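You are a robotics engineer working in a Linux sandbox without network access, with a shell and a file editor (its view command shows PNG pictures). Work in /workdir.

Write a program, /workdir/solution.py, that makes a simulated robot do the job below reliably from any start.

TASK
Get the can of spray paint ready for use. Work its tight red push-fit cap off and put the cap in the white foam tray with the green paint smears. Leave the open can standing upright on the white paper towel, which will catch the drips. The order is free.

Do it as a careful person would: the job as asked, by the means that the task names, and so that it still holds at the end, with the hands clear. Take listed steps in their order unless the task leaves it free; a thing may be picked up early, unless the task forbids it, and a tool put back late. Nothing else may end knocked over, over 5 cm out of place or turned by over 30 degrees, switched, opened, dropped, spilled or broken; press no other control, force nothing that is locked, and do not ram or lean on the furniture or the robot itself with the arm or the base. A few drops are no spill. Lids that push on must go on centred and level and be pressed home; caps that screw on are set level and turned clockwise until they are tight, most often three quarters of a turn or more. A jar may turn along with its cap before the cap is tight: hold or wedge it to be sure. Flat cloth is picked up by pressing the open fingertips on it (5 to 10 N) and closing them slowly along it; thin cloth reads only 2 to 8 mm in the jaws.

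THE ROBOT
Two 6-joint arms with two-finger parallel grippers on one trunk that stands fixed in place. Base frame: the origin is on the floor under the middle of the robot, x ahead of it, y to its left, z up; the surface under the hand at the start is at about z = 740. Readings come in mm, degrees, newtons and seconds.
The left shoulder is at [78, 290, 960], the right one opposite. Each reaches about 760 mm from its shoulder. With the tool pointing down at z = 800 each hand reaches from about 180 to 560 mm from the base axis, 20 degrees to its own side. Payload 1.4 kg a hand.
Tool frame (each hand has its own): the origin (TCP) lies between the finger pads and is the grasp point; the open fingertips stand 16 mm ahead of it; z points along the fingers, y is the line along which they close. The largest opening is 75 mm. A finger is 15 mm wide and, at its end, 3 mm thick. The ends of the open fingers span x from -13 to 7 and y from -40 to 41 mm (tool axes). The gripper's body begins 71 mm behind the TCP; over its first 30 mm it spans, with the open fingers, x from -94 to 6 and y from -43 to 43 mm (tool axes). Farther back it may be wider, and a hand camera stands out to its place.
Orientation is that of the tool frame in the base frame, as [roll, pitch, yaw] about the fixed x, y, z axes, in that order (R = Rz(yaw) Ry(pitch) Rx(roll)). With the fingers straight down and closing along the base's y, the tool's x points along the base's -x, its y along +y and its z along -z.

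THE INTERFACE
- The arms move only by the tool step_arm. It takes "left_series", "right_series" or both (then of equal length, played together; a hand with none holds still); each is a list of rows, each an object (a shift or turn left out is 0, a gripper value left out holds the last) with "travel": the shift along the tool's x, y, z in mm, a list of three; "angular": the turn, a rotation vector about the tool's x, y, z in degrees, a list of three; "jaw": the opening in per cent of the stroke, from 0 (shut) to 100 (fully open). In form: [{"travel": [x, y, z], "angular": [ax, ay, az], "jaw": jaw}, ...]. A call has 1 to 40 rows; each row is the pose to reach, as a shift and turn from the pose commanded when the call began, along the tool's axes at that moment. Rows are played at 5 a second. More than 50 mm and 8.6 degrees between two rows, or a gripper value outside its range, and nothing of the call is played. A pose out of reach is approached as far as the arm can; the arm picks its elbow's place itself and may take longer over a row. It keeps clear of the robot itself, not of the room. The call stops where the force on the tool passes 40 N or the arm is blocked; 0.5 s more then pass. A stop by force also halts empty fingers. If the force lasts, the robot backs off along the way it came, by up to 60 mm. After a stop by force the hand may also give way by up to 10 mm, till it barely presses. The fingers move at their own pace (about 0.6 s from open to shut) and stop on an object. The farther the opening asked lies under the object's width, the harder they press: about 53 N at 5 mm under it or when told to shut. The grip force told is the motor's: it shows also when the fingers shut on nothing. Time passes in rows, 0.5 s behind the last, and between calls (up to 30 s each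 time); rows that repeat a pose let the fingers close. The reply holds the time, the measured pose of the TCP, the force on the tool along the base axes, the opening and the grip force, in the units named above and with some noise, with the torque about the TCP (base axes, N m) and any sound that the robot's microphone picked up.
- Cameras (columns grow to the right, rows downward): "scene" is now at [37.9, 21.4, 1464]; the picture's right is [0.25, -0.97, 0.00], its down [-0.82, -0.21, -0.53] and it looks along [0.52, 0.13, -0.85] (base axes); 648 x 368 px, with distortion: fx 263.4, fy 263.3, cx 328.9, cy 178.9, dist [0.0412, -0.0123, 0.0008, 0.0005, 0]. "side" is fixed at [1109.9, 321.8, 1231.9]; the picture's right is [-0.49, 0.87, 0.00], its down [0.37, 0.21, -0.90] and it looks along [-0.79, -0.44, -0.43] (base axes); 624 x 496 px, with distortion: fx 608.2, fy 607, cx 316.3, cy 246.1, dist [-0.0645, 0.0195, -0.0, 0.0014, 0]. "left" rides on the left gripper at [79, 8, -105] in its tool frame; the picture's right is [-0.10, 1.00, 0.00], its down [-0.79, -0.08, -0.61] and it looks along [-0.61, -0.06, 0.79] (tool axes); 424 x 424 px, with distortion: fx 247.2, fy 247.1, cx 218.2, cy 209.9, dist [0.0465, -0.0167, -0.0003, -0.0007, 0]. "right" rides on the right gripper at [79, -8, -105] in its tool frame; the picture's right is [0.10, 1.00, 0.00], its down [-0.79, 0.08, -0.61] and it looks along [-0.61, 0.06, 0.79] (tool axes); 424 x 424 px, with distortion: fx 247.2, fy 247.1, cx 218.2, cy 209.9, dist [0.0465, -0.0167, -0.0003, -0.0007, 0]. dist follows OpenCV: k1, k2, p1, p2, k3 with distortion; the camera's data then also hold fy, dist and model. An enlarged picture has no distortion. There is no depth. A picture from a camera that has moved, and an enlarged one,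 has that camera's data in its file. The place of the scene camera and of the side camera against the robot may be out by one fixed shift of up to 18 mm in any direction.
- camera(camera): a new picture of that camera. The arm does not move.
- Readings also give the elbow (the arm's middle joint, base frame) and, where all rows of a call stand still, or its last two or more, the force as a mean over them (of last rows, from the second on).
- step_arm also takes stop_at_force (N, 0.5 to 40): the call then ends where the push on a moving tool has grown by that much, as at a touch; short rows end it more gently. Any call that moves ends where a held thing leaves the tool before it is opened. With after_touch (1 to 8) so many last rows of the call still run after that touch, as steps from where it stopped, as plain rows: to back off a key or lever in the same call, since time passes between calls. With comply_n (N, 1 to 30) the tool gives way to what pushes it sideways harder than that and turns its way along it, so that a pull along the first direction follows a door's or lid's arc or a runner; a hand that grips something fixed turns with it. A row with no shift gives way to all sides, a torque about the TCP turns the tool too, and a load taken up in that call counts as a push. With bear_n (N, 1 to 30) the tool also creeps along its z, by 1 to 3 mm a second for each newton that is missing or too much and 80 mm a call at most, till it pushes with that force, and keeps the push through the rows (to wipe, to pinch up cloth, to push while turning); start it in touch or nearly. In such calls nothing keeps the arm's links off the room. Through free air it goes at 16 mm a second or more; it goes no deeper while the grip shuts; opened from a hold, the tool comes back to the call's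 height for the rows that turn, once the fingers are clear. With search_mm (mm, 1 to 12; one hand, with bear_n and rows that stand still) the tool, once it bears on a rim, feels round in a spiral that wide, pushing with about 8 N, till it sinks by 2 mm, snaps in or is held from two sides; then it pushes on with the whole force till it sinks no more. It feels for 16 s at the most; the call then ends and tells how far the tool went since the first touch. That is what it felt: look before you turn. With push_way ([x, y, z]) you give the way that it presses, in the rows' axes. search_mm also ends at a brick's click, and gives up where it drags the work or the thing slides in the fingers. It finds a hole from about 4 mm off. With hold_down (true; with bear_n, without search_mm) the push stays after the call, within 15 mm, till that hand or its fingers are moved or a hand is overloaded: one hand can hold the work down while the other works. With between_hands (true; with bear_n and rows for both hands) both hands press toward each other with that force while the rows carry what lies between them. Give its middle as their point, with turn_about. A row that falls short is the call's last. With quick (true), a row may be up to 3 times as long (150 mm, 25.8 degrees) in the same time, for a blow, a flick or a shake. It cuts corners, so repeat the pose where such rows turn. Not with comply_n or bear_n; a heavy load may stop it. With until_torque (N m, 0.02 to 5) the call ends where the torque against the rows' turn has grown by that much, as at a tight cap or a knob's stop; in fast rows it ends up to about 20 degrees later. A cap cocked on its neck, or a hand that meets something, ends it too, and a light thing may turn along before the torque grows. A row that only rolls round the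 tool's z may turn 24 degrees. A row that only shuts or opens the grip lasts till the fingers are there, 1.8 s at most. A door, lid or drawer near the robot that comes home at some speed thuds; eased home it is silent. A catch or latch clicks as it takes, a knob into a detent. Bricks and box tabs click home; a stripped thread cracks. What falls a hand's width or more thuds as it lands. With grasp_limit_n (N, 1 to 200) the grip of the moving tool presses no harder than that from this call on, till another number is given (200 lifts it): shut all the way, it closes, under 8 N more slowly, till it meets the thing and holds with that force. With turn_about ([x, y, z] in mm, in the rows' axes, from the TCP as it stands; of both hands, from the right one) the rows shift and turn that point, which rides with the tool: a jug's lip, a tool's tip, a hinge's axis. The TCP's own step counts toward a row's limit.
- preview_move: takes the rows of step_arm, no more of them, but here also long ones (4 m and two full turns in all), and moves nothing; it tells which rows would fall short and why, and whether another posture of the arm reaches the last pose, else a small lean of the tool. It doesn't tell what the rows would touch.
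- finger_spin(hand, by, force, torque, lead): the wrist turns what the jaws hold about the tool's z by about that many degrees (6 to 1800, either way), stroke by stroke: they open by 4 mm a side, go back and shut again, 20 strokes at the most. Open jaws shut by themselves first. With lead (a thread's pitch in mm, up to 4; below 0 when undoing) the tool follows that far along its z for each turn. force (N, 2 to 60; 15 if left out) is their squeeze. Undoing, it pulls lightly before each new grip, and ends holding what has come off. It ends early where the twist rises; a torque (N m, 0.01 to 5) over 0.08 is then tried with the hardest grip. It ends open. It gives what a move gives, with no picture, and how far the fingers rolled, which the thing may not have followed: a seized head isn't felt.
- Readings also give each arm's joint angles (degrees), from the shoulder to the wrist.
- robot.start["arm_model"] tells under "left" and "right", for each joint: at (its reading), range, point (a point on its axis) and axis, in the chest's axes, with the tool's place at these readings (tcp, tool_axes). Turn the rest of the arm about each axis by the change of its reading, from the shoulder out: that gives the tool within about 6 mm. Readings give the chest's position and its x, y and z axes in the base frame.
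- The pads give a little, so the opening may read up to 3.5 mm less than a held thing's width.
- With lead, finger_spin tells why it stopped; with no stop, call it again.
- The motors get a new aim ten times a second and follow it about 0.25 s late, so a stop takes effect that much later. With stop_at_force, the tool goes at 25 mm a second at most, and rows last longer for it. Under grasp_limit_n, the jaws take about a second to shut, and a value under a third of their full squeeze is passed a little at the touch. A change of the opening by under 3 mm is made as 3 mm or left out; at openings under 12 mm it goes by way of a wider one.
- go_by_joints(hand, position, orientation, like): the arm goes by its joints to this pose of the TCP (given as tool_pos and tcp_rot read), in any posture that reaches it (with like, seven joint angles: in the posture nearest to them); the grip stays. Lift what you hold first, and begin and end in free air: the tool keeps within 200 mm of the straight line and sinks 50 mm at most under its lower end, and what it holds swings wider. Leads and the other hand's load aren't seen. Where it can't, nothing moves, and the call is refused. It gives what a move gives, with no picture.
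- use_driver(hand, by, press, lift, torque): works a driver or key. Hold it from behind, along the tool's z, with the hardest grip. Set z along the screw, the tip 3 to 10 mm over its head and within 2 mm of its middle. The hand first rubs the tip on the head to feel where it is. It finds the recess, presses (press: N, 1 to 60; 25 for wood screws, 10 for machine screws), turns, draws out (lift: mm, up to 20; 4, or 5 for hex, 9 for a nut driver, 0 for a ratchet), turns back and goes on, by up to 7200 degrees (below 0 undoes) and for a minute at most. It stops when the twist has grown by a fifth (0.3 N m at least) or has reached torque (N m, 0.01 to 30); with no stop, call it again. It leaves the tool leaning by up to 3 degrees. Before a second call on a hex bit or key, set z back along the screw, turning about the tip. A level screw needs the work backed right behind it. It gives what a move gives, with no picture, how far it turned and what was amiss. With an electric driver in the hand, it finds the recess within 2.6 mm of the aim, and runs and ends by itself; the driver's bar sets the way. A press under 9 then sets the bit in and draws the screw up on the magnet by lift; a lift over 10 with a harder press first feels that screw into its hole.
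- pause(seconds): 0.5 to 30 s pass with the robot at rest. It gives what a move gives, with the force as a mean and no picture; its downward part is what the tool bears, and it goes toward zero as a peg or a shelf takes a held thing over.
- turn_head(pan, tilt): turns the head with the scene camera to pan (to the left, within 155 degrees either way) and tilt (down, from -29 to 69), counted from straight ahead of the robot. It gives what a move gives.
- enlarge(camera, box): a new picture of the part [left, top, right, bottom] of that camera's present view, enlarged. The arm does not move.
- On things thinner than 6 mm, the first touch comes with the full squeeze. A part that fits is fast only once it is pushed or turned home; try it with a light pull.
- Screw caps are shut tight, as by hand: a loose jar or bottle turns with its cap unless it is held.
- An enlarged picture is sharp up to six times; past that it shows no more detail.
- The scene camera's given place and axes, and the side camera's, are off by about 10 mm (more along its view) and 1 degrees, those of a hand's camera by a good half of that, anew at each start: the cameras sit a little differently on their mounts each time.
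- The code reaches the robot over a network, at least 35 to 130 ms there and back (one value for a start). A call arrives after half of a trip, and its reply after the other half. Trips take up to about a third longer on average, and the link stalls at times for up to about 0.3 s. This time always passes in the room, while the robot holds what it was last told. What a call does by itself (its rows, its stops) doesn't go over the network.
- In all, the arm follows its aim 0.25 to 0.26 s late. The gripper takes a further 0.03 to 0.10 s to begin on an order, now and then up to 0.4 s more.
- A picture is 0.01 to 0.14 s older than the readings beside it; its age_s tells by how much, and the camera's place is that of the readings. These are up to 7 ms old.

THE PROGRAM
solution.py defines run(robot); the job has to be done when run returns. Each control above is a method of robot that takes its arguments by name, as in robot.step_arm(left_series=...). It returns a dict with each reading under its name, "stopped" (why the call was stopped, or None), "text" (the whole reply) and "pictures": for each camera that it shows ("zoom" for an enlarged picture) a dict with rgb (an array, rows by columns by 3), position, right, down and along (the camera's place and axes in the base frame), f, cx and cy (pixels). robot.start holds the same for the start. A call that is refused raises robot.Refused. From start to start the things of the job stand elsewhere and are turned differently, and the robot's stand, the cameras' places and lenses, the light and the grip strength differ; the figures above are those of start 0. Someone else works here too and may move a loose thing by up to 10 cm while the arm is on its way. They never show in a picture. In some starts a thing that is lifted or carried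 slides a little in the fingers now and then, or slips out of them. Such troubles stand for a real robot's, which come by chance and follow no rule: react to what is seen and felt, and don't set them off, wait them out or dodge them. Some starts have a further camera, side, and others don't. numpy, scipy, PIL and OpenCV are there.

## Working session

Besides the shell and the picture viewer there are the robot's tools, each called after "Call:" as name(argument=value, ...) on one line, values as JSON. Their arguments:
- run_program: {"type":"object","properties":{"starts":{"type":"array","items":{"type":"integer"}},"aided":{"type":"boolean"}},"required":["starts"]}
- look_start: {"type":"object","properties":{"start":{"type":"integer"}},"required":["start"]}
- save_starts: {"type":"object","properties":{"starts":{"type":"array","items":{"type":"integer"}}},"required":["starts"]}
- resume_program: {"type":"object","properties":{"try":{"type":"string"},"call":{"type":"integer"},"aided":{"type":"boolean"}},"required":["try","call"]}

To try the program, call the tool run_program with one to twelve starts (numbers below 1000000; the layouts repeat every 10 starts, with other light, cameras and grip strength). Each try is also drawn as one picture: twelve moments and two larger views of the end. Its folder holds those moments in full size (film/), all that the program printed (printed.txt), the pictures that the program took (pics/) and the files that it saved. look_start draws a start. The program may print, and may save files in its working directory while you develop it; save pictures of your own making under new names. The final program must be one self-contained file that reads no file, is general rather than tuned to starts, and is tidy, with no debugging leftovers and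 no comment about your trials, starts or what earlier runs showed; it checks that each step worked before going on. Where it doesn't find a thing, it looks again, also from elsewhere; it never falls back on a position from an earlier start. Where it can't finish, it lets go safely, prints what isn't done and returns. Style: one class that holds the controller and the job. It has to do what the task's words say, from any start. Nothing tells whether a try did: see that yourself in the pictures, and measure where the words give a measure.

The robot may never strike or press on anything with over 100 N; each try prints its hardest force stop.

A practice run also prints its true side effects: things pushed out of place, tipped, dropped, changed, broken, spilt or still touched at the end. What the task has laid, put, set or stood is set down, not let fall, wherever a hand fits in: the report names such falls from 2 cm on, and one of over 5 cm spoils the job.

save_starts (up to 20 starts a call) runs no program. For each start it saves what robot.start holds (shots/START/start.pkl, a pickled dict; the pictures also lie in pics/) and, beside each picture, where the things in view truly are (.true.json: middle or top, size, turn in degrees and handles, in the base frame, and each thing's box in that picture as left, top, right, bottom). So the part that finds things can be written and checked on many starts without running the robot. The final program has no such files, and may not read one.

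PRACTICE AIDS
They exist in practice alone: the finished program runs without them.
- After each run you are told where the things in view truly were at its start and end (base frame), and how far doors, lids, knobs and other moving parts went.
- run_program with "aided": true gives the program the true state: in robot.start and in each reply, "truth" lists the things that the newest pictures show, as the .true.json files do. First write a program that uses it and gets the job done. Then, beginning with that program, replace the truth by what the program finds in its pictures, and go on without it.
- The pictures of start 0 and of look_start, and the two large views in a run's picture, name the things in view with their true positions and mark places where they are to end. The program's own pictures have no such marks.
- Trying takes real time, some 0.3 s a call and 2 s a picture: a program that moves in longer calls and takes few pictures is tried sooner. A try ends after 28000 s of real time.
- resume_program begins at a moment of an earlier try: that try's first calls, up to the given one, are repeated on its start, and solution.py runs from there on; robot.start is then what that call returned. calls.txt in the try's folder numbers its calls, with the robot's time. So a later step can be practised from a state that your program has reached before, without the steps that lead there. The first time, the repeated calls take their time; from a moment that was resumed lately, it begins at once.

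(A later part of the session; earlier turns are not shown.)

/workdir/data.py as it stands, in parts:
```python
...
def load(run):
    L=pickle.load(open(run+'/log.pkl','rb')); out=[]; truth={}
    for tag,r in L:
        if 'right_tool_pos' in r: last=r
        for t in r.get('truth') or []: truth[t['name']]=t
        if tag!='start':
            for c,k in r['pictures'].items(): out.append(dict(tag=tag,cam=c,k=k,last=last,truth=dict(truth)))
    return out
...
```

```bash
cd /workdir && cut -c1-250 runs/013_start13/dev.txt | head -90; cat data.py
```

```text
1 park t 2.2 | L [ 277.5  428.  1030.1] [ 180.    9. -160.] F[-2. -2. -3.] g74.9/0 
2 calibrate camera left [('y can', [501, 233, 830], 0), (' tray', [330, -3, 751], 0), ('towel', [659, -17, 742], None), ('lid', [501, 233, 913], 0)]
   # mount [-1.4, -2.8, -1.1, 0.2, 0.1, 0.2] 0.9
3 park t 3.9 | R [ 397.7 -297.7  999.2] [ 180.    0. -179.] F[-4.  0. -1.] g74.9/0 
4 park t 5.8 | R [ 281.6 -429.7 1029.8] [-180.   10.  160.] F[ 2. -0.  2.] g74.9/0 
5 calibrate camera right [('y can', [501, 233, 830], 0), (' tray', [330, -3, 751], 0), ('towel', [659, -17, 742], None), ('lid', [501, 233, 913], 0)]
   # mount [2.4, 2.7, 9.0, -0.5, 0.1, 0.3] 0.99
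6 survey turn_head None [('y can', [501, 233, 830], 0), (' tray', [330, -3, 751], 0), ('towel', [659, -17, 742], None), ('lid', [501, 233, 913], 0)]
7 survey camera scene [('y can', [501, 233, 830], 0), (' tray', [330, -3, 751], 0), ('towel', [659, -17, 742], None), ('lid', [501, 233, 913], 0)]
8 survey/find_red enlarge scene [('y can', [501, 233, 830], 0), (' tray', [330, -3, 751], 0), ('towel', [659, -17, 742], None), ('lid', [501, 233, 913], 0)]
   # [{'part': 'capped', 'foot': [519.1, 227.6, 740.0], 'axis': [-0.0, 0.0, 1.0], 'quality': 0.88}, {'part': 'open', 'foot': [518.3, 227.2, 740.0], 'axis': [-0.0, 0.0, 1.0], 'quality': 0.56}, {'part': 'cap', 'foot': [650.7, 301.6, 740.0], 'axis': [0.
   # tray 0.63 [340.5, -7.4, 740.0]
   # towel 0.93 [672.3, -33.1, 740.0]
   # spot [511.0, 114.0, 740.0]
9 move_can/take t 14.7 | R [380.5  65.6 959.8] [ 180.   65. -132.] F[-3. -4.  0.] g74.9/0 
10 move_can/take camera right [('y can', [501, 233, 830], 0), (' tray', [330, -3, 751], 0), ('towel', [659, -17, 742], None), ('lid', [501, 233, 913], 0)]
   # fit 210 [491.4, 257.2, 879.3] [-4.7, -2.2] 0.95
11 move_can/take t 17.9 | R [402.1 158.9 925.9] [-158.   84. -108.] F[-2. -4.  2.] g74.9/0 
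12 move_can/take camera right [('y can', [501, 233, 830], 0), (' tray', [330, -3, 751], 0), ('towel', [659, -17, 742], None), ('lid', [501, 233, 913], 0)]
   # fit 130 [493.0, 249.6, 880.3] [-6.2, -3.3] 0.94
13 move_can/take t 20.4 | R [433.2 187.3 894.9] [-141.   86.  -92.] F[-4. -5.  2.] g74.9/0 
14 move_can/take camera right [('y can', [501, 233, 830], 0), (' tray', [330, -3, 751], 0), ('towel', [659, -17, 742], None), ('lid', [501, 233, 913], 0)]
   # fit 85 [492.6, 243.7, 877.6] [-5.8, -2.7] 0.94
15 move_can/take t 22.9 | R [460.9 206.3 883.4] [-143.   86.  -94.] F[-4. -5.  2.] g74.9/0 
16 move_can/take camera right [('y can', [501, 233, 830], 0), (' tray', [330, -3, 751], 0), ('towel', [659, -17, 742], None), ('lid', [501, 233, 913], 0)]
   # fit 50 [491.4, 242.5, 875.5] [-5.7, -2.5] 0.94
17 move_can/take t 25.2 | R [472.7 220.7 873.8] [-147.   85.  -98.] F[-4. -4.  2.] g74.9/0 
18 move_can/take t 26.8 | R [491.2 243.2 875.1] [-147.   85.  -98.] F[-5. -5.  3.] g74.9/0 
   # left over [-0.3, -0.6, -0.5]
19 move_can/take/set_jaw/set_jaw t 28.1 | R [492.5 243.  875. ] [-148.   85.  -99.] F[-3. -4.  2.] g64.7/53 
20 move_can/take/set_jaw enlarge side [('y can', [499, 235, 830], 0), (' tray', [330, -3, 751], 0), ('towel', [659, -17, 742], None), ('lid', [499, 235, 913], 0)]
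   # bias [-27.8, 14.8, 27.5] [-5.6, 2.6]
21 move_can/carry t 29.8 | R [490.9 239.6 879.5] [-154.   83. -105.] F[ 5.  8. -7.] g64.7/53 
22 move_can/carry t 31.2 | R [487.  237.5 880.5] [-159.   81. -110.] F[ 4.  7. -5.] g64.7/53 
23 move_can/carry t 33.0 | R [485.8 234.6 877.9] [-163.   80. -114.] F[-1.  0.  0.] g64.7/52 stopped in row 4 (right hand): the arm was blocked; the commanded pose is now the measured one stops so far:1 stopped in row 4 (right hand):the arm was block
   # SETBACK the right hand was stopped: stopped in row 4 (right hand): the arm was blocked; the commanded pose is now the measured one
24 park/set_down t 34.4 | R [488.2 236.8 875.6] [-145.   85.  -96.] F[-2. -1.  2.] g64.7/53  stops so far:1
25 park/set_down t 35.6 | R [488.1 237.  875.9] [-135.   86.  -86.] F[1. 1. 2.] g64.7/53  stops so far:1
26 park/set_down t 36.8 | R [486.6 237.4 875.6] [-135.   86.  -86.] F[-0.  0.  3.] g64.7/52  stops so far:1
27 park/set_down t 37.9 | R [487.4 236.7 875.1] [-135.   86.  -86.] F[1. 2. 2.] g64.7/53  stops so far:1
28 park/set_down t 39.1 | R [487.3 236.2 874.5] [-134.   86.  -86.] F[0. 1. 5.] g64.7/53  stops so far:1
29 park/set_down t 40.3 | R [486.9 236.5 874.2] [-136.   86.  -87.] F[0. 1. 3.] g64.7/53  stops so far:1
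   # down 56.3 False
30 park/set_down/set_jaw enlarge side [('y can', [495, 229, 830], 1), (' tray', [330, -3, 751], 0), ('towel', [659, -17, 742], None), ('lid', [494, 227, 914], 1)]
31 park/set_down/set_jaw/set_jaw t 41.7 | R [482.4 230.8 850.7] [-159.   82. -110.] F[-2. -3.  3.] g74.9/0  stops so far:1
32 park/set_down/set_jaw enlarge side [('y can', [496, 231, 830], 0), (' tray', [330, -3, 751], 0), ('towel', [659, -17, 742], None), ('lid', [496, 231, 913], 0)]
33 park t 44.0 | R [423.9 160.9 847.8] [-164.   80. -115.] F[ 3.  2. -3.] g74.9/0  stops so far:1
34 park t 45.9 | R [422.  157.7 998.1] [-158.   83. -109.] F[ 0. -1. -3.] g74.9/0  stops so far:1
35 park t 51.0 | R [ 279.7 -427.4 1031.8] [179.  10. 160.] F[-5.  4. -5.] g74.9/0  stops so far:1
36 survey turn_head None [('y can', [496, 231, 830], 0), (' tray', [300, -47, 751], 0), ('towel', [659, -17, 742], None), ('lid', [496, 231, 913], 0)]
37 survey camera scene [('y can', [496, 231, 830], 0), (' tray', [300, -47, 751], 0), ('towel', [659, -17, 742], None), ('lid', [496, 231, 913], 0)]
38 survey/find_red enlarge scene [('y can', [496, 231, 830], 0), (' tray', [300, -47, 751], 0), ('towel', [659, -17, 742], None), ('lid', [496, 231, 913], 0)]
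   # [{'part': 'capped', 'foot': [514.5, 225.0, 740.0], 'axis': [-0.0, 0.0, 1.0], 'quality': 0.86}, {'part': 'open', 'foot': [513.7, 224.5, 740.0], 'axis': [-0.0, 0.0, 1.0], 'quality': 0.56}, {'part': 'cap', 'foot': [645.2, 298.6, 740.0], 'axis': [0.
   # tray 0.61 [310.7, -52.5, 740.0]
   # towel 0.92 [672.3, -33.1, 740.0]
   # spot [496.0, 48.0, 740.0]
39 move_can/take t 59.6 | R [377.1  61.8 955. ] [ 180.   64. -132.] F[-5. -5. -0.] g74.9/0  stops so far:1
40 move_can/take camera right [('y can', [496, 231, 830], 0), (' tray', [300, -47, 751], 0), ('towel', [659, -17, 742], None), ('lid', [496, 231, 913], 0)]
   # fit 210 [486.7, 254.1, 878.9] [-4.6, -2.1] 0.96
41 move_can/take t 62.7 | R [396.5 154.  924.1] [-161.   84. -112.] F[-2. -4.  2.] g74.9/0  stops so far:1
42 move_can/take camera right [('y can', [496, 231, 830], 0), (' tray', [300, -47, 751], 0), ('towel', [659, -17, 742], None), ('lid', [496, 231, 913], 0)]
   # fit 130 [488.7, 248.5, 881.0] [-6.4, -4.1] 0.93
43 move_can/take t 65.2 | R [430.6 185.8 895. ] [-131.   87.  -82.] F[-0. -2. -0.] g74.9/0  stops so far:1
44 move_can/take camera right [('y can', [496, 231, 830], 0), (' tray', [300, -47, 751], 0), ('towel', [659, -17, 742], None), ('lid', [496, 231, 913], 0)]
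   # fit 85 [487.7, 241.4, 878.1] [-6.0, -2.8] 0.92
45 move_can/take t 67.4 | R [454.7 204.9 883.3] [-140.   86.  -91.] F[-4. -4.  3.] g74.9/0  stops so far:1
46 move_can/take camera right [('y can', [496, 231, 830], 0), (' tray', [300, -47, 751], 0), ('towel', [659, -17, 742], None), ('lid', [496, 231, 913], 0)]
   # fit 50 [486.8, 239.6, 875.3] [-5.7, -2.4] 0.91
47 move_can/take t 69.7 | R [468.8 217.6 872.6] [-146.   85.  -97.] F[-5. -6.  3.] g74.9/0  stops so far:1
48 move_can/take t 71.2 | R [487.  239.3 875.4] [-148.   85.  -99.] F[-5. -6.  2.] g74.9/0  stops so far:1
   # left over [0.1, 0.4, 0.1]
49 move_can/take/set_jaw/set_jaw t 72.6 | R [488.  239.1 875. ] [-149.   85. -100.] F[-3. -3.  3.] g64.7/53  stops so far:1
50 move_can/take/set_jaw enlarge side [('y can', [495, 232, 830], 0), (' tray', [300, -47, 751], 0), ('towel', [659, -17, 742], None), ('lid', [495, 232, 913], 0)]
   # bias [-27.8, 14.6, 27.3] [-5.5, 2.7]
51 move_can/carry t 74.3 | R [485.3 235.6 879.2] [-156.   83. -107.] F[ 4.  6. -6.] g64.7/53  stops so far:1
52 move_can/carry t 75.6 | R [483.6 233.1 881.8] [-160.   81. -110.] F[ 1.  3. -8.] g64.7/53  stops so far:1
53 move_can/carry t 77.5 | R [481.2 231.1 878. ] [-163.   79. -114.] F[-0. -2. -2.] g65.0/53 stopped in row 4 (right hand): the arm was blocked; the commanded pose is now the measured one stops so far:2 stopped in row 4 (right hand):the arm was block
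   # SETBACK the right hand was stopped: stopped in row 4 (right hand): the arm was blocked; the commanded pose is now the measured one
54 park/set_down t 78.9 | R [482.7 233.  875.8] [-144.   85.  -95.] F[-2. -2.  1.] g64.7/53  stops so far:2
55 park/set_down t 80.1 | R [483.  233.3 875.8] [-136.   86.  -86.] F[-1. -2.  3.] g64.7/53  stops so far:2
56 park/set_down t 81.3 | R [483.  233.3 875.4] [-135.   86.  -86.] F[-2. -1.  4.] g64.7/53  stops so far:2
57 park/set_down t 82.4 | R [483.3 233.2 875. ] [-135.   86.  -86.] F[-1.  0.  3.] g64.7/53  stops so far:2
58 park/set_down t 83.6 | R [482.9 233.4 874.6] [-136.   86.  -87.] F[0. 2. 3.] g64.7/53  stops so far:2
59 park/set_down t 84.8 | R [482.6 233.5 874. ] [-137.   86.  -88.] F[ 1. -0.  2.] g64.7/53  stops so far:2
60 park/set_down t 85.9 | R [482.1 233.5 873.7] [-136.   86.  -87.] F[1. 2. 4.] g64.7/53  stops so far:2
   # down 65.7 False
61 park/set_down/set_jaw enlarge side [('y can', [491, 226, 830], 1), (' tray', [300, -47, 751], 0), ('towel', [659, -17, 742], None), ('lid', [490, 224, 914], 1)]
62 park/set_down/set_jaw/set_jaw t 87.4 | R [477.7 227.6 849.7] [-159.   82. -110.] F[-0. -0.  3.] g74.9/0  stops so far:2
63 park/set_down/set_jaw enlarge side [('y can', [492, 228, 830], 0), (' tray', [300, -47, 751], 0), ('towel', [659, -17, 742], None), ('lid', [492, 228, 913], 0)]
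64 park t 89.7 | R [417.2 154.3 839.7] [-164.   78. -115.] F[ 2.  3. -3.] g74.9/0  stops so far:2
import pickle,glob,numpy as np,cv2
from scipy.spatial.transform import Rotation as Rot
def load(run):
    L=pickle.load(open(run+'/log.pkl','rb')); out=[]; truth={}
    for tag,r in L:
        if 'right_tool_pos' in r: last=r
        for t in r.get('truth') or []: truth[t['name']]=t
        if tag!='start':
            for c,k in r['pictures'].items(): out.append(dict(tag=tag,cam=c,k=k,last=last,truth=dict(truth)))
    return out
def pose(r,h): return np.array(r[h+'_tool_pos']),Rot.from_euler('xyz',r[h+'_tcp_rot'],degrees=True).as_matrix()
def tile(ims,cols,scale=1,out='v/a.png'):
    H=max(i.shape[0] for i in ims); W=max(i.shape[1] for i in ims); n=-(-len(ims)//cols)
    im=np.zeros((H*n,W*cols,3),np.uint8)
    for j,i in enumerate(ims): im[j//cols*H:j//cols*H+i.shape[0],j%cols*W:j%cols*W+i.shape[1]]=i
    cv2.imwrite(out,cv2.resize(im,None,fx=scale,fy=scale,interpolation=cv2.INTER_AREA)[...,::-1])
```

```bash
cd /workdir && head -c 1500 runs/013_start14/calls.txt; echo; for s in 10 14 15 16 17 18; do echo == $s; grep -E "carry|set_jaw t" runs/013_start$s/dev.txt | head -9 | cut -c1-130; done
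```

```text
1 3.2 s step_arm
2 3.3 s camera
3 6.4 s step_arm
4 6.5 s camera
5 7.8 s turn_head
6 7.9 s camera
7 8.0 s enlarge
8 14.8 s step_arm
9 14.9 s camera
10 18.3 s step_arm
11 18.4 s camera
12 21.0 s step_arm
13 21.1 s camera
14 23.3 s step_arm
15 23.4 s camera
16 25.6 s step_arm
17 27.2 s step_arm
18 28.6 s step_arm
19 28.8 s enlarge
20 30.4 s step_arm
21 31.8 s step_arm
22 33.0 s step_arm
23 34.0 s step_arm
24 36.1 s step_arm
25 37.1 s step_arm
26 38.2 s step_arm
27 39.2 s step_arm
28 40.4 s step_arm
29 41.6 s step_arm
30 42.8 s step_arm
31 44.1 s step_arm
32 45.3 s step_arm
33 46.6 s step_arm
34 46.7 s enlarge
35 48.4 s step_arm
36 48.5 s enlarge
37 50.7 s step_arm
38 52.7 s step_arm
39 57.2 s step_arm
40 58.3 s turn_head
41 58.4 s camera
42 58.5 s enlarge
43 66.8 s step_arm
44 66.9 s camera
45 70.3 s step_arm
46 70.4 s camera
47 73.1 s step_arm
48 73.2 s camera
49 75.5 s step_arm
50 75.6 s camera
51 77.9 s step_arm
52 79.5 s step_arm
53 80.9 s step_arm
54 81.0 s enlarge
55 86.1 s step_arm
56 86.2 s camera
57 89.1 s step_arm
58 89.2 s camera
59 91.9 s step_arm
60 92.0 s camera
61 94.3 s step_arm
62 94.4 s camera
63 96.6 s step_arm
64 98.2 s step_arm
65 99.4 s step_arm
66 100.8 s step_arm
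67 100.9 s enlarge
68 102.2 s step_arm
69 103.4 s step_arm
70 104.6 s step_arm
71 106.4 s step_arm
72 108.6 s step_arm
73 110.2 s step_arm
74 111.6 s step_arm
75 112.7 s step_arm
76 116.9 s step_arm
77 118.1 s step_arm
78 119.3 s step_arm
79 120.5 s step_arm
80 121.8 s step_arm
81 123.0 s step_ar
== 10
18 move_can/take/set_jaw/set_jaw t 27.3 | R [712.5  65.9 865.5] [ 175.   84. -157.] F[1. 1. 1.] g65.2/53 
20 move_can/carry t 28.9 | R [707.7  64.9 869.2] [ 176.   82. -156.] F[15.  8. -8.] g65.2/53 
21 move_can/carry t 30.4 | R [706.6  61.9 870.4] [ 178.   80. -154.] F[-7. -3. -4.] g65.2/53 
22 move_can/carry t 31.8 | R [707.3  64.1 877.6] [ 179.   81. -153.] F[-11.  -6.  -5.] g65.2/54 
23 move_can/carry t 33.5 | R [704.9  61.8 868.7] [ 179.   79. -153.] F[ 1.  1. -2.] g65.2/53 stopped in row 3 (right hand): the ar
31 park/set_down/set_jaw/set_jaw t 42.0 | R [703.3  60.6 849.3] [ 176.   82. -156.] F[-0.  0.  0.] g75.0/0  stops so far:1
49 move_can/take/set_jaw/set_jaw t 71.5 | R [708.3  65.6 864.6] [ 177.   84. -155.] F[-8. -5.  3.] g65.0/53  stops so far:1
51 move_can/carry t 73.3 | R [702.9  64.3 867.8] [ 178.   82. -154.] F[-4. -1. -2.] g65.0/53  stops so far:1
52 move_can/carry t 74.7 | R [703.2  61.9 870.4] [ 179.   80. -153.] F[-0.  0. -6.] g65.0/53  stops so far:1
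== 14
18 move_can/take/set_jaw/set_jaw t 28.6 | R [613.3  29.  828.5] [ 171.   78. -158.] F[-3. -2.  3.] g65.0/57 
20 move_can/carry t 30.4 | R [605.9  25.2 831.8] [ 172.   75. -157.] F[ 4.  3. -7.] g65.0/56 
21 move_can/carry t 31.8 | R [604.4  23.8 839.4] [ 172.   74. -156.] F[ 3.  0. -7.] g65.0/57 
22 move_can/carry t 33.0 | R [609.   26.3 855.1] [ 171.   76. -157.] F[ 1. -0. -6.] g65.0/57 
23 move_can/carry t 34.0 | R [614.3  28.4 865.4] [ 170.   78. -158.] F[-4. -2. -6.] g65.0/57 
24 move_can/carry t 36.1 | R [518.7  37.3 855.8] [ 174.   79. -149.] F[ 4.  2. -8.] g65.0/56 
25 move_can/carry t 37.1 | R [513.6  36.8 867.2] [ 172.   79. -151.] F[ 4.  2. -8.] g65.0/57 
26 move_can/carry t 38.2 | R [511.7  35.6 862.3] [ 170.   78. -152.] F[ 2.  2. -8.] g65.0/57 
35 move_can/set_down/set_jaw/set_jaw t 48.4 | R [515.5  40.1 829.3] [ 168.   80. -154.] F[ 1. -1.  0.] g75.0/0 
== 15
25 move_can/take/set_jaw/set_jaw t 36.1 | R [599.2 179.  863. ] [ 148.   83. -173.] F[-9. -6.  4.] g64.7/52 
27 move_can/carry t 37.7 | R [595.3 174.7 867. ] [ 154.   82. -167.] F[ 6.  6. -6.] g64.7/52 
28 move_can/carry t 39.1 | R [593.5 173.3 868.8] [ 161.   80. -160.] F[ 2.  1. -7.] g64.7/52 
29 move_can/carry t 41.0 | R [591.8 173.4 866.3] [ 163.   79. -158.] F[-1. -0. -1.] g64.7/52 stopped in row 4 (right hand): the ar
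38 park/set_down/set_jaw/set_jaw t 50.9 | R [587.  168.5 826.4] [ 159.   80. -162.] F[0. 1. 2.] g74.8/0  stops so far:1
62 move_can/take/set_jaw/set_jaw t 90.5 | R [592.1 175.6 860.2] [ 156.   82. -165.] F[-4. -4.  2.] g65.0/52  stops so far:1
64 move_can/carry t 92.1 | R [588.6 172.2 864.1] [ 161.   80. -159.] F[ 6.  5. -5.] g65.0/52  stops so far:1
65 move_can/carry t 93.5 | R [586.1 169.2 866.2] [ 166.   78. -155.] F[ 2.  2. -7.] g65.0/52  stops so far:1
66 move_can/carry t 95.4 | R [583.6 168.8 863.3] [ 167.   77. -153.] F[ 1.  1. -0.] g65.2/52 stopped in row 4 (right hand): the ar
== 16
19 move_can/take/set_jaw/set_jaw t 29.8 | R [437.6 125.2 851.5] [ 152.   81. -160.] F[-3. -3.  1.] g64.5/54 
21 move_can/carry t 31.6 | R [432.  117.  855.5] [ 162.   77. -151.] F[ 2.  3. -7.] g64.5/54 
22 move_can/carry t 33.0 | R [433.5 119.7 873. ] [ 159.   79. -154.] F[ 3.  2. -4.] g64.5/54 
23 move_can/carry t 34.2 | R [436.3 122.4 880.3] [ 155.   80. -158.] F[-1. -1. -6.] g64.5/54 
24 move_can/carry t 36.1 | R [491.7  66.3 886.6] [ 144.   81. -177.] F[-0. -0. -5.] g64.5/54 
25 move_can/carry t 37.1 | R [495.   62.4 886.7] [ 146.   81. -175.] F[ 2.  3. -5.] g64.5/54 
34 move_can/set_down/set_jaw/set_jaw t 47.1 | R [500.2  66.5 857.4] [134.  84. 173.] F[-1. -1. -0.] g74.6/0 
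52 uncap/take/set_jaw/set_jaw t 79.9 | R [495.8  68.7 841.5] [ 158.   82. -112.] F[-3. -2.  2.] g64.7/54 
64 uncap/take/set_jaw/set_jaw t 98.2 | L [497.5  61.6 923.5] [-178.   50.   91.] F[-6.  2. -0.] g65.0/54 
== 17
19 move_can/take/set_jaw/set_jaw t 28.5 | R [569.9 153.7 843.3] [ 169.   79. -149.] F[-5. -5.  3.] g65.0/50 
21 move_can/carry t 30.1 | R [565.1 148.9 846.8] [ 171.   77. -148.] F[ 4.  4. -6.] g65.0/50 
22 move_can/carry t 31.7 | R [561.8 146.2 848.4] [ 172.   74. -146.] F[-4. -4. -5.] g65.0/50 
23 move_can/carry t 33.1 | R [565.7 149.6 864.5] [ 170.   77. -148.] F[-2. -2. -7.] g65.0/49 
24 move_can/carry t 34.3 | R [569.8 152.8 877.1] [ 169.   79. -149.] F[ 0.  1. -4.] g65.0/49 
25 move_can/carry t 36.3 | R [509.3  83.  874. ] [ 167.   80. -153.] F[ 4.  4. -7.] g65.0/50 
26 move_can/carry t 37.5 | R [506.7  77.7 877.4] [ 167.   80. -152.] F[ 3.  4. -4.] g65.0/50 
35 move_can/set_down/set_jaw/set_jaw t 47.5 | R [512.3  82.6 848.8] [ 164.   82. -155.] F[-2. -1.  1.] g74.9/0 
53 uncap/take/set_jaw/set_jaw t 79.4 | R [509.7  88.8 837.3] [ 162.   80. -108.] F[-3. -4.  3.] g64.8/50 
== 18
18 move_can/take/set_jaw/set_jaw t 26.6 | R [603.9  26.3 865.4] [ 162.   84. -168.] F[-5. -1.  2.] g64.7/50 
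20 move_can/carry t 28.2 | R [598.1  22.4 869. ] [ 168.   81. -162.] F[ 4.  3. -5.] g64.7/50 
21 move_can/carry t 29.6 | R [597.7  21.6 877. ] [ 169.   80. -161.] F[ 4.  3. -7.] g64.7/50 
22 move_can/carry t 31.2 | R [593.4  20.6 868.2] [ 171.   78. -159.] F[ 0. -0. -0.] g64.7/50 stopped in row 3 (right hand): the ar
30 park/set_down/set_jaw/set_jaw t 39.7 | R [589.1  17.7 843.1] [ 168.   82. -163.] F[-0. -0.  2.] g74.9/0  stops so far:1
48 move_can/take/set_jaw/set_jaw t 68.6 | R [598.8  23.  865.3] [ 162.   84. -169.] F[-3. -2.  2.] g65.1/49  stops so far:1
50 move_can/carry t 70.2 | R [593.3  19.1 869.3] [ 168.   81. -162.] F[ 4.  4. -5.] g64.7/50  stops so far:1
51 move_can/carry t 71.5 | R [591.7  18.9 875.1] [ 169.   80. -161.] F[ 2.  1. -6.] g64.7/50  stops so far:1
52 move_can/carry t 73.2 | R [587.7  18.  868.4] [ 172.   78. -159.] F[-3. -1.  1.] g65.1/50 stopped in row 3 (right hand): the ar
```

```bash
cd /workdir && python3 -c "
import pickle
L=pickle.load(open('runs/013_start13/log.pkl','rb'))
print(L[21][1]['text']); print(L[23][1]['text']); print(L[0][1].keys()); print(L[0][1]['arm_model'])
"; cat kin.py
```

```text
t: 29.8
left_tool_pos: [278.1, 428.8, 1030.6]
left_tcp_rot: [179.6, 9.5, -160.0]
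left_contact_force: [-1.3, -2.0, -1.4]
left_torque: [0.02, 0.05, 0.06]
left_finger_gap: 74.9
left_gripper_force: 0.0
left_joint angles: [-29.6, -2.2, 0.0, 94.3, 78.5, 88.8, -9.6]
left_elbow: [67.7, 305.0, 1224.1]
right_tool_pos: [490.9, 239.6, 879.5]
right_tcp_rot: [-154.2, 83.0, -105.3]
right_contact_force: [5.4, 7.9, -6.6]
right_torque: [0.1, -0.1, -0.06]
right_finger_gap: 64.7
right_gripper_force: 53.2
right_joint angles: [52.5, 60.0, 0.0, 78.2, -42.0, 93.8, -2.6]
right_elbow: [211.0, -103.1, 1092.1]
right joints allow a turn about the tool's z of: [120.0, -110.0]
chest position: [0.0, 0.1, 959.8]
chest axes: [[1.0, 0.0, 0.0], [0.0, 1.0, 0.0], [0.0, 0.0, 1.0]]
head pan, tilt: [0.0, 55.0]
t: 33.0
left_tool_pos: [278.1, 428.7, 1030.7]
left_tcp_rot: [179.5, 9.5, -160.1]
left_contact_force: [0.0, -0.3, -0.3]
left_torque: [-0.02, 0.06, -0.01]
left_finger_gap: 74.9
left_gripper_force: 0.0
left_joint angles: [-29.6, -2.2, 0.0, 94.3, 78.5, 88.9, -9.5]
left_elbow: [67.7, 305.0, 1224.1]
right_tool_pos: [485.8, 234.6, 877.9]
right_tcp_rot: [-162.9, 79.6, -113.8]
right_contact_force: [-0.8, 0.0, 0.1]
right_torque: [-0.04, 0.01, -0.01]
right_finger_gap: 64.7
right_gripper_force: 52.2
right_joint angles: [52.5, 57.9, 0.0, 79.0, -37.0, 93.6, -2.5]
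right_elbow: [208.0, -107.1, 1099.9]
right joints allow a turn about the tool's z of: [120.0, -110.0]
chest position: [0.0, 0.1, 959.8]
chest axes: [[1.0, 0.0, 0.0], [0.0, 1.0, 0.0], [0.0, 0.0, 1.0]]
head pan, tilt: [0.0, 55.0]
stops so far: 1
stopped in row 4 (right hand): the arm was blocked; the commanded pose is now the measured one
dict_keys(['stopped', 'text', 't', 'left_tool_pos', 'left_tcp_rot', 'left_contact_force', 'left_torque', 'left_finger_gap', 'left_gripper_force', 'left_joint angles', 'left_elbow', 'right_tool_pos', 'right_tcp_rot', 'right_contact_force', 'right_torque', 'right_finger_gap', 'right_gripper_force', 'right_joint angles', 'right_elbow', 'chest position', 'chest axes', 'head pan, tilt', 'truth', 'pictures', 'arm_model'])
{'left': {'at': [10.36, 6.42, 0.0, 86.4, 87.24, 89.54, 10.34], 'range': [[-148.0, 173.0], [-88.0, 118.0], [0.0, 0.0], [2.0, 175.0], [-88.0, 88.0], [2.0, 178.0], [-118.0, 118.0]], 'point': [[60.0, 300.0, -40.9], [79.7, 296.4, 0.0], [79.7, 296.4, 0.0], [108.7, 291.1, 262.3], [352.3, 246.5, 310.2], [391.1, 239.5, 236.2], [352.2, 246.3, 200.9]], 'axis': [[0.0, 0.0, -1.0], [0.1798, 0.9837, 0.0], [0.0, 0.0, 0.0], [0.1798, 0.9837, 0.0], [0.1798, 0.9837, 0.0], [0.9837, -0.1798, -0.0009], [0.0024, 0.0077, 1.0]], 'slides': [False, False, False, False, False, False, False], 'tcp': [307.9, 245.3, 70.1], 'tool_axes': [[-1.0, 0.0004, 0.0024], [0.0004, 1.0, -0.0077], [-0.0024, -0.0077, -1.0]]}, 'right': {'at': [0.25, 26.76, 0.0, 93.22, 59.6, 89.6, -0.35], 'range': [[-148.0, 173.0], [-88.0, 118.0], [0.0, 0.0], [2.0, 175.0], [-88.0, 88.0], [2.0, 178.0], [-118.0, 118.0]], 'point': [[60.0, -300.0, -40.9], [80.0, -299.9, 0.0], [80.0, -299.9, 0.0], [198.9, -299.4, 235.7], [441.1, -298.3, 165.3], [481.1, -298.2, 91.6], [441.9, -298.1, 56.0]], 'axis':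 [[0.0, 0.0, 1.0], [-0.0043, 1.0, 0.0], [0.0, 0.0, 0.0], [-0.0043, 1.0, 0.0], [-0.0043, 1.0, 0.0], [-1.0, -0.0043, -0.0075], [0.0074, 0.007, -0.9999]], 'slides': [False, False, False, False, False, False, False], 'tcp': [398.9, -297.7, -75.3], 'tool_axes': [[-0.9999, -0.0104, -0.0075], [-0.0105, 0.9999, 0.0069], [0.0074, 0.007, -0.9999]]}}
import numpy as np, pickle
from scipy.spatial.transform import Rotation as Rot
from scipy.optimize import least_squares
IDX=[0,1,3,4,5,6]
class Arm:
    def __init__(s,st,side):
        m=st['arm_model'][side]
        s.at=np.array(m['at'])[IDX]; s.ax=np.array(m['axis'])[IDX]; s.ax/=np.linalg.norm(s.ax,axis=1)[:,None]
        s.pt=np.array(m['point'])[IDX]+[0,0,960]; s.rg=np.array(m['range'])[IDX]
        s.tcp=np.array(m['tcp'])+[0,0,960]; s.R=Rot.from_matrix(np.array(m['tool_axes']).T).as_matrix()
    def fk(s,q,pts=False):
        R=np.eye(3); t=np.zeros(3); P=[]
        for i in range(6):
            P.append(R@s.pt[i]+t)
            Ri=Rot.from_rotvec(s.ax[i]*np.radians(q[i]-s.at[i])).as_matrix()
            t=R@(s.pt[i]-Ri@s.pt[i])+t; R=R@Ri
        if pts: return R@s.tcp+t,R@s.R,P
        return R@s.tcp+t,R@s.R
    def ik(s,p,R,q0=None):
        def f(q):
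            pp,RR=s.fk(q)
            return np.r_[pp-p,200*Rot.from_matrix(RR@R.T).as_rotvec()]
        if q0 is None:
            q0=np.array([s.at[0],50,90,0,90,0.])
        r=least_squares(f,np.clip(q0,s.rg[:,0]+.1,s.rg[:,1]-.1),bounds=(s.rg[:,0],s.rg[:,1]))
        return r.x,np.linalg.norm(r.fun)
def toolR(az,pitch,roll=0):
    a,p=np.radians([az,pitch])
    z=np.array([np.cos(a)*np.cos(p),np.sin(a)*np.cos(p),-np.sin(p)])
    y=np.array([-np.sin(a),np.cos(a),0]); x=np.cross(y,z)
    return np.c_[x,y,z]@Rot.from_euler('z',roll,degrees=True).as_matrix()
```

```bash
cd /workdir && cat > replay.py <<'E'
import pickle,sys,os,numpy as np
from scipy.spatial.transform import Rotation as Rot
sys.path.insert(0,'/workdir'); import solution as S
run=os.path.abspath(sys.argv[1]); L=pickle.load(open(run+'/log.pkl','rb'))
os.makedirs('/tmp/rp',exist_ok=True); os.chdir('/tmp/rp')
class End(BaseException): pass
def pose(r,h): return np.array(r[h+'_tool_pos']),Rot.from_euler('xyz',r[h+'_tcp_rot'],degrees=True).as_matrix()
class Fake:
    def __init__(s): s.start=L[0][1]; s.i=0; s.aim={h:pose(s.start,h) for h in('left','right')}
    def __getattr__(s,n):
        def f(**a):
            s.i+=1
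            if s.i>=min(len(L),int(sys.argv[2])): raise End
            tag,r=L[s.i]
            for h in s.aim:
                if h+'_series' in a:
                    rows=a[h+'_series']; row=rows[-1]; p,R=s.aim[h]
                    m,M=pose(r,h)
                    if r['stopped']:
                        import re; k=int(re.search(r'row (\d+)',r['stopped'])[1]); row=rows[k-1]
                    s.aim[h]=p+R@np.array(row.get('travel',[0,0,0])),R@Rot.from_rotvec(row.get('angular',[0,0,0]),degrees=True).as_matrix()
                    print(s.i,tag[-22:],h[0],len(rows),m,'aim-m',(s.aim[h][0]-m).round(1),Rot.from_matrix(M.T@s.aim[h][1]).as_rotvec(degrees=True).round(1),'BLOCK' if r['stopped'] else '')
                    if r['stopped']: s.aim[h]=m,M
            return r
        return f
try: S.run(Fake())
except End: pass
E
python3 replay.py runs/013_start13 54; python3 replay.py runs/013_start14 40
```

```text
1 park l 8 [ 277.5  428.  1030.1] aim-m [ 2.5  2.  -0.1] [ 0.4 -0.7 -0.1] 
3 park r 5 [ 397.7 -297.7  999.2] aim-m [ 1.2 -0.1  0.8] [-0.   0.1  0. ] 
4 park r 7 [ 281.6 -429.7 1029.8] aim-m [-0.3 -0.4  1.2] [-0.2 -0.3  0.1] 
9 move_can/take r 19 [380.5  65.6 959.8] aim-m [1.2 3.8 1.5] [-0.5 -0.5 -0.5] 
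11 move_can/take r 9 [402.1 158.9 925.9] aim-m [ 0.5  2.4 -0.6] [ 0.1 -0.5 -0.2] 
13 move_can/take r 5 [433.2 187.3 894.9] aim-m [ 3.2 -0.5 -2.7] [ 0.2 -0.2 -0.2] 
15 move_can/take r 4 [460.9 206.3 883.4] aim-m [ 1.8 -1.1 -6.5] [ 0.1  0.7 -0.4] 
17 move_can/take r 4 [472.7 220.7 873.8] aim-m [ 2.2 -0.7 -7.8] [-0.   0.8 -0.3] 
18 move_can/take r 5 [491.2 243.2 875.1] aim-m [ 2.4 -1.4 -7.8] [-0.2  0.9 -0.2] 
19 n/take/set_jaw/set_jaw r 3 [492.5 243.  875. ] aim-m [ 1.1 -1.2 -7.7] [-0.1  0.8 -0.3] 
21 move_can/carry r 5 [490.9 239.6 879.5] aim-m [ 3.   2.9 34.8] [ 0.1 -4.1  0.1] 
22 move_can/carry r 4 [487.  237.5 880.5] aim-m [ 7.2  6.9 61.5] [ 0.4 -8.2  0.6] 
23 move_can/carry r 4 [485.8 234.6 877.9] aim-m [11.5 12.2 91.4] [  0.8 -13.8   1. ] BLOCK
the right hand was stopped: stopped in row 4 (right hand): the arm was blocked; the commanded pose is now the measured one
24 park/set_down r 4 [488.2 236.8 875.6] aim-m [-2.4 -2.2 -7.7] [0.  0.3 0.2] 
25 park/set_down r 3 [488.1 237.  875.9] aim-m [ -4.8  -4.6 -18. ] [0.  1.9 0.3] 
26 park/set_down r 3 [486.6 237.4 875.6] aim-m [ -5.8  -7.6 -27.6] [-0.1  3.8  0.2] 
27 park/set_down r 3 [487.4 236.7 875.1] aim-m [ -7.9 -10.2 -36.9] [-0.2  5.6  0.1] 
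28 park/set_down r 3 [487.3 236.2 874.5] aim-m [-10.  -12.5 -46. ] [-0.3  7.5 -0.1] 
29 park/set_down r 3 [486.9 236.5 874.2] aim-m [-12.  -15.4 -55.3] [-0.3  9.4 -0.3] 
31 t_down/set_jaw/set_jaw r 3 [482.4 230.8 850.7] aim-m [ -7.5  -9.7 -31.8] [-0.2  4.9 -0.1] 
33 park r 8 [423.9 160.9 847.8] aim-m [-5.9 -4.7 -3.7] [0.1 2.2 0.1] 
34 park r 7 [422.  157.7 998.1] aim-m [-0.1  2.8 -1.9] [-0.2  2.5  0.1] 
35 park r 22 [ 279.7 -427.4 1031.8] aim-m [ 2.2  1.4 19.5] [ 3.5  1.4 -0.6] 
39 move_can/take r 19 [377.1  61.8 955. ] aim-m [-1.5  2.  -5.9] [-0.4  3.1 -0.6] 
41 move_can/take r 9 [396.5 154.  924.1] aim-m [ -2.3   0.6 -11.4] [-0.   2.7 -0.4] 
43 move_can/take r 5 [430.6 185.8 895. ] aim-m [ -2.4  -3.6 -16.5] [-0.1  3.3 -0.3] 
45 move_can/take r 4 [454.7 204.9 883.3] aim-m [ -3.   -5.9 -21.5] [-0.2  4.1 -0.3] 
47 move_can/take r 4 [468.8 217.6 872.6] aim-m [ -3.7  -5.7 -22.9] [-0.4  4.2 -0.2] 
48 move_can/take r 5 [487.  239.3 875.4] aim-m [ -3.9  -5.3 -25.1] [-0.3  4.1 -0.1] 
49 n/take/set_jaw/set_jaw r 3 [488.  239.1 875. ] aim-m [ -4.9  -5.1 -24.7] [-0.3  4.1 -0.1] 
51 move_can/carry r 5 [485.3 235.6 879.2] aim-m [-0.  1. 18.] [-0.2 -1.1  0.1] 
52 move_can/carry r 4 [483.6 233.1 881.8] aim-m [ 4.1  6.6 43.2] [ 0.1 -5.   0.5] 
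53 move_can/carry r 4 [481.2 231.1 878. ] aim-m [ 9.6 12.8 72.8] [  0.4 -10.5   0.8] BLOCK
the right hand was stopped: stopped in row 4 (right hand): the arm was blocked; the commanded pose is now the measured one
1 park l 13 [ 277.1  426.4 1030. ] aim-m [2.9 3.6 0. ] [ 0.2 -0.2  0.1] 
3 park r 12 [ 276.6 -427.7 1030. ] aim-m [ 3.3 -2.2  0. ] [-0.2 -0.5 -0.2] 
8 move_can/take r 16 [420.3 -84.4 961. ] aim-m [ 1.7 -0.4 -2.1] [-0.1 -0.1 -0.4] 
10 move_can/take r 10 [500.1 -41.9 875.8] aim-m [1.6 0.8 1.4] [ 0.1 -0.5  0.1] 
12 move_can/take r 6 [545.4 -15.1 849.4] aim-m [1.5 1.1 0.3] [ 0.2 -0.3  0.4] 
14 move_can/take r 4 [574.8   2.9 842. ] aim-m [ 1.   0.9 -4.9] [0.1 0.9 0.3] 
16 move_can/take r 4 [592.5  14.1 832.1] aim-m [-0.4  1.2 -6.3] [-0.   0.7 -0.1] 
17 move_can/take r 5 [613.1  28.6 828.2] aim-m [ 1.7  1.6 -4.7] [ 0.1  0.3 -0.1] 
18 n/take/set_jaw/set_jaw r 3 [613.3  29.  828.5] aim-m [ 1.5  1.2 -5. ] [0.2 0.2 0.1] 
20 move_can/carry r 5 [605.9  25.2 831.8] aim-m [ 9.1  5.1 38.7] [-0.2 -5.2 -0. ] 
21 move_can/carry r 4 [604.4  23.8 839.4] aim-m [15.7  8.9 60.4] [-0.3 -8.9 -0.2] 
22 move_can/carry r 3 [609.   26.3 855.1] aim-m [17.1  9.9 67.1] [ -0.3 -10.5  -0.4] 
23 move_can/carry r 2 [614.3  28.4 865.4] aim-m [15.1 10.  63.1] [ -0.4 -10.1  -0.4] 
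24 move_can/carry r 7 [518.7  37.3 855.8] aim-m [10.3  9.  54.5] [-0.2 -9.1 -0.5] 
25 move_can/carry r 2 [513.6  36.8 867.2] aim-m [ 8.1  7.3 48.3] [-0.1 -7.8  0. ] 
26 move_can/carry r 2 [511.7  35.6 862.3] aim-m [ 9.1  7.7 47.9] [-0.2 -8.   0.1] 
27 move_can/set_down r 2 [511.8  35.5 860.9] aim-m [10.1  8.7 39.4] [-0.1 -8.1  0.2] 
28 move_can/set_down r 3 [511.4  35.7 849.7] aim-m [11.5  9.5 40.7] [-0.5 -8.1  0. ] 
29 move_can/set_down r 3 [510.4  35.7 839.6] aim-m [13.9 10.2 40.9] [-0.5 -8.  -0.2] 
30 move_can/set_down r 3 [512.6  35.9 829.4] aim-m [14.1 10.8 41.4] [-0.6 -8.1 -0.4] 
31 move_can/set_down r 3 [515.7  39.1 829.5] aim-m [11.3  8.1 31.3] [-0.2 -6.6 -0.5] 
32 move_can/set_down r 3 [516.2  39.4 829.6] aim-m [ 7.8  5.  20.6] [ 0.1 -4.6 -0.4] 
33 move_can/set_down r 3 [515.7  40.2 829.8] aim-m [ 4.5  0.8 10. ] [ 0.4 -2.3 -0.3] 
35 t_down/set_jaw/set_jaw r 3 [515.5  40.1 829.3] aim-m [ 4.7  0.9 10.5] [ 0.4 -2.4 -0.3] 
37 park r 8 [448.6 -13.2 846.7] aim-m [1.1 0.1 7.2] [-0.1 -1.  -0.2] 
38 park r 7 [447.3 -14.7 999.6] aim-m [-0.1  0.3  7.6] [-0.1 -0.5 -0.1] 
39 park r 19 [ 280.  -426.2 1033.2] aim-m [ 0.5 -4.   1.2] [0.4 0.2 0.3] 
```

```bash
cd /workdir && for s in 10 15 18 12 16 17; do echo == $s; python3 replay.py runs/013_start$s 88 2>&1 | grep -E "carry|BLOCK" | head -11 | cut -c1-120; done
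```

```text
== 10
20 move_can/carry r 5 [707.7  64.9 869.2] aim-m [ 4.9  0.7 34.1] [ 0.  -3.4 -0.3] 
21 move_can/carry r 4 [706.6  61.9 870.4] aim-m [ 9.2  4.1 61.5] [ 0.  -7.3 -0.2] 
22 move_can/carry r 4 [707.3  64.1 877.6] aim-m [11.3  4.3 82.1] [  0.1 -10.6   0.2] 
23 move_can/carry r 3 [704.9  61.8 868.7] aim-m [ 15.6   6.6 111.5] [  0.  -15.8   0.5] BLOCK
51 move_can/carry r 5 [702.9  64.3 867.8] aim-m [ 0.3 -2.1  8.2] [ 0.1  1.1 -0.3] 
52 move_can/carry r 4 [703.2  61.9 870.4] aim-m [ 5.8  2.  34.3] [ 0.  -2.6 -0.2] 
53 move_can/carry r 4 [700.8  61.5 867.8] aim-m [12.2  5.6 63.4] [-0.1 -7.9  0.1] BLOCK
82 move_can/carry r 5 [700.   62.5 867.8] aim-m [ 2.   1.4 23.1] [ 0.1 -1.5 -0.1] 
83 move_can/carry r 4 [697.6  62.2 870.3] aim-m [ 8.1  4.4 49.5] [ 0.2 -5.7  0.1] 
84 move_can/carry r 4 [697.   61.9 867. ] aim-m [13.3  6.7 79.6] [  0.2 -10.6   0.2] BLOCK
== 15
27 move_can/carry r 5 [595.3 174.7 867. ] aim-m [ 4.5  3.6 35.2] [-0.2 -3.7  0.2] 
28 move_can/carry r 4 [593.5 173.3 868.8] aim-m [ 8.8  8.  61.7] [-0.5 -7.7  0.5] 
29 move_can/carry r 4 [591.8 173.4 866.3] aim-m [13.6 11.2 91.2] [ -0.7 -12.9   0.6] BLOCK
64 move_can/carry r 5 [588.6 172.2 864.1] aim-m [ 1.4  1.6 23.8] [-0.1 -1.8 -0.2] 
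65 move_can/carry r 4 [586.1 169.2 866.2] aim-m [ 6.6  7.5 49.9] [-0.5 -5.9  0.1] 
66 move_can/carry r 4 [583.6 168.8 863.3] aim-m [13.1 12.5 79.6] [ -0.6 -11.1   0.5] BLOCK
== 18
20 move_can/carry r 5 [598.1  22.4 869. ] aim-m [ 6.6  2.8 36.4] [-0.1 -5.3  0.2] 
21 move_can/carry r 4 [597.7  21.6 877. ] aim-m [10.6  6.1 57.4] [-0.2 -8.8  0.3] 
22 move_can/carry r 3 [593.4  20.6 868.2] aim-m [18.4 10.1 87.5] [ -0.4 -14.2   0.4] BLOCK
50 move_can/carry r 5 [593.3  19.1 869.3] aim-m [ 2.  -0.1 15.2] [-0.3 -0.9 -0.1] 
51 move_can/carry r 4 [591.7  18.9 875.1] aim-m [ 8.7  3.8 37.5] [-0.3 -4.7  0. ] 
52 move_can/carry r 3 [587.7  18.  868.4] aim-m [18.2  7.9 67. ] [ -0.5 -10.5   0.2] BLOCK
81 move_can/carry r 5 [586.9  15.6 867.8] aim-m [ 1.1  0.5 14.9] [ 0.  -0.9 -0. ] 
82 move_can/carry r 4 [586.3  15.2 875.5] aim-m [ 7.2  4.2 35.7] [-0.1 -4.4  0.2] 
83 move_can/carry r 3 [581.6  12.4 867.1] aim-m [16.9 10.  65.4] [ -0.3 -10.6   0.4] BLOCK
== 12
37 put_can/carry r 5 [506.5  12.3 853.6] aim-m [ 4.6  3.1 27.7] [-0.5 -1.9 -3.4] 
38 put_can/carry r 4 [507.1  11.2 872.2] aim-m [ 6.7  5.4 36.5] [-0.9 -2.4 -6.1] 
39 put_can/carry r 2 [510.9  13.5 881.5] aim-m [ 5.6  5.9 36.1] [-0.9 -2.6 -6. ] 
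40 put_can/carry r 17 [641.5 -80.4 886.6] aim-m [12.9  6.4 41.4] [ 0.5 -7.3 -0.3] 
41 put_can/carry r 2 [645.6 -82.8 879.2] aim-m [14.2  5.4 44.8] [ 0.6 -8.3 -0.2] 
53 put_cap/carry l 18 [283.4 -65.3 975.1] aim-m [-0.5  0.3  3.3] [-0.2 -0.9 -0.3] 
54 put_cap/carry l 8 [283.1 -67.4 889.3] aim-m [ 0.   0.6 -3.6] [-0.5  0.1 -0.2] 
55 put_cap/carry l 2 [283.  -65.5 881.6] aim-m [ 0.   0.4 -2.8] [-0.3  0.5  0. ] 
57 put_cap/carry l 8 [ 344.2 -166.7  881.2] aim-m [-0.1 -2.  -3.3] [-0.1  0.7  0.1] 
58 put_cap/carry l 6 [ 344.8 -170.5  821.6] aim-m [-1.5 -0.1 -7.6] [-0.   0.7  0.1] 
== 16
21 move_can/carry r 5 [432.  117.  855.5] aim-m [ 8.2  6.3 39.3] [-0.5 -6.6 -0. ] 
22 move_can/carry r 4 [433.5 119.7 873. ] aim-m [10.   9.4 50.7] [-0.8 -8.8  0.1] 
23 move_can/carry r 3 [436.3 122.4 880.3] aim-m [10.2 11.  54.8] [-0.7 -9.5  0.1] 
24 move_can/carry r 6 [491.7  66.3 886.6] aim-m [11.8  6.1 52.3] [-0.7 -9.2  0.4] 
25 move_can/carry r 2 [495.   62.4 886.7] aim-m [10.6  5.8 50.7] [-0.8 -8.8 -0.2] 
75 put_can/carry r 5 [495.   70.2 842.9] aim-m [ 2.8  0.2 18.5] [-0.  -1.2 -1.2] 
76 put_can/carry r 4 [492.4  68.9 850.7] aim-m [10.4  5.1 40.3] [-0.6 -3.2 -6.4] 
77 put_can/carry r 3 [500.5  72.9 875.1] aim-m [ 8.   5.5 38.5] [-0.7 -3.1 -6.6] 
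78 put_can/carry r 18 [656.9 -81.  884.4] aim-m [11.7  4.8 40.5] [-0.8 -7.   0.3] 
79 put_can/carry r 2 [657.2 -83.7 872.8] aim-m [13.3  4.  45. ] [-0.5 -8.   0. ] 
== 17
21 move_can/carry r 5 [565.1 148.9 846.8] aim-m [ 4.7  5.3 36.3] [-0.  -4.4  0.1] 
22 move_can/carry r 4 [561.8 146.2 848.4] aim-m [11.2 11.3 63.6] [-0.4 -9.  -0. ] 
23 move_can/carry r 4 [565.7 149.6 864.5] aim-m [12.2 12.5 75.8] [ -0.4 -11.   -0.1] 
24 move_can/carry r 3 [569.8 152.8 877.1] aim-m [10.6 12.  75. ] [ -0.4 -10.9  -0.2] 
25 move_can/carry r 7 [509.3  83.  874. ] aim-m [10.1  7.7 56.8] [-0.2 -9.5 -0. ] 
26 move_can/carry r 2 [506.7  77.7 877.4] aim-m [10.4  7.2 52.7] [-0.1 -8.7 -0.2] 
73 put_can/carry r 5 [505.2  87.9 840.1] aim-m [ 4.2  2.9 26.9] [-0.2 -1.9 -2.2] 
74 put_can/carry r 4 [503.2  86.1 855.5] aim-m [10.2  6.6 40.6] [-0.3 -3.1 -6.1] 
75 put_can/carry r 3 [510.4  88.7 866.6] aim-m [ 8.7  7.9 43.8] [-0.4 -3.7 -7. ] 
76 put_can/carry r 17 [748.1 -61.  881.3] aim-m [12.2  2.  47.1] [-0.3 -7.4  0.2] 
77 put_can/carry r 3 [749.9 -70.  866. ] aim-m [13.2  0.9 47. ] [ 0.  -8.3 -0.4] 
```

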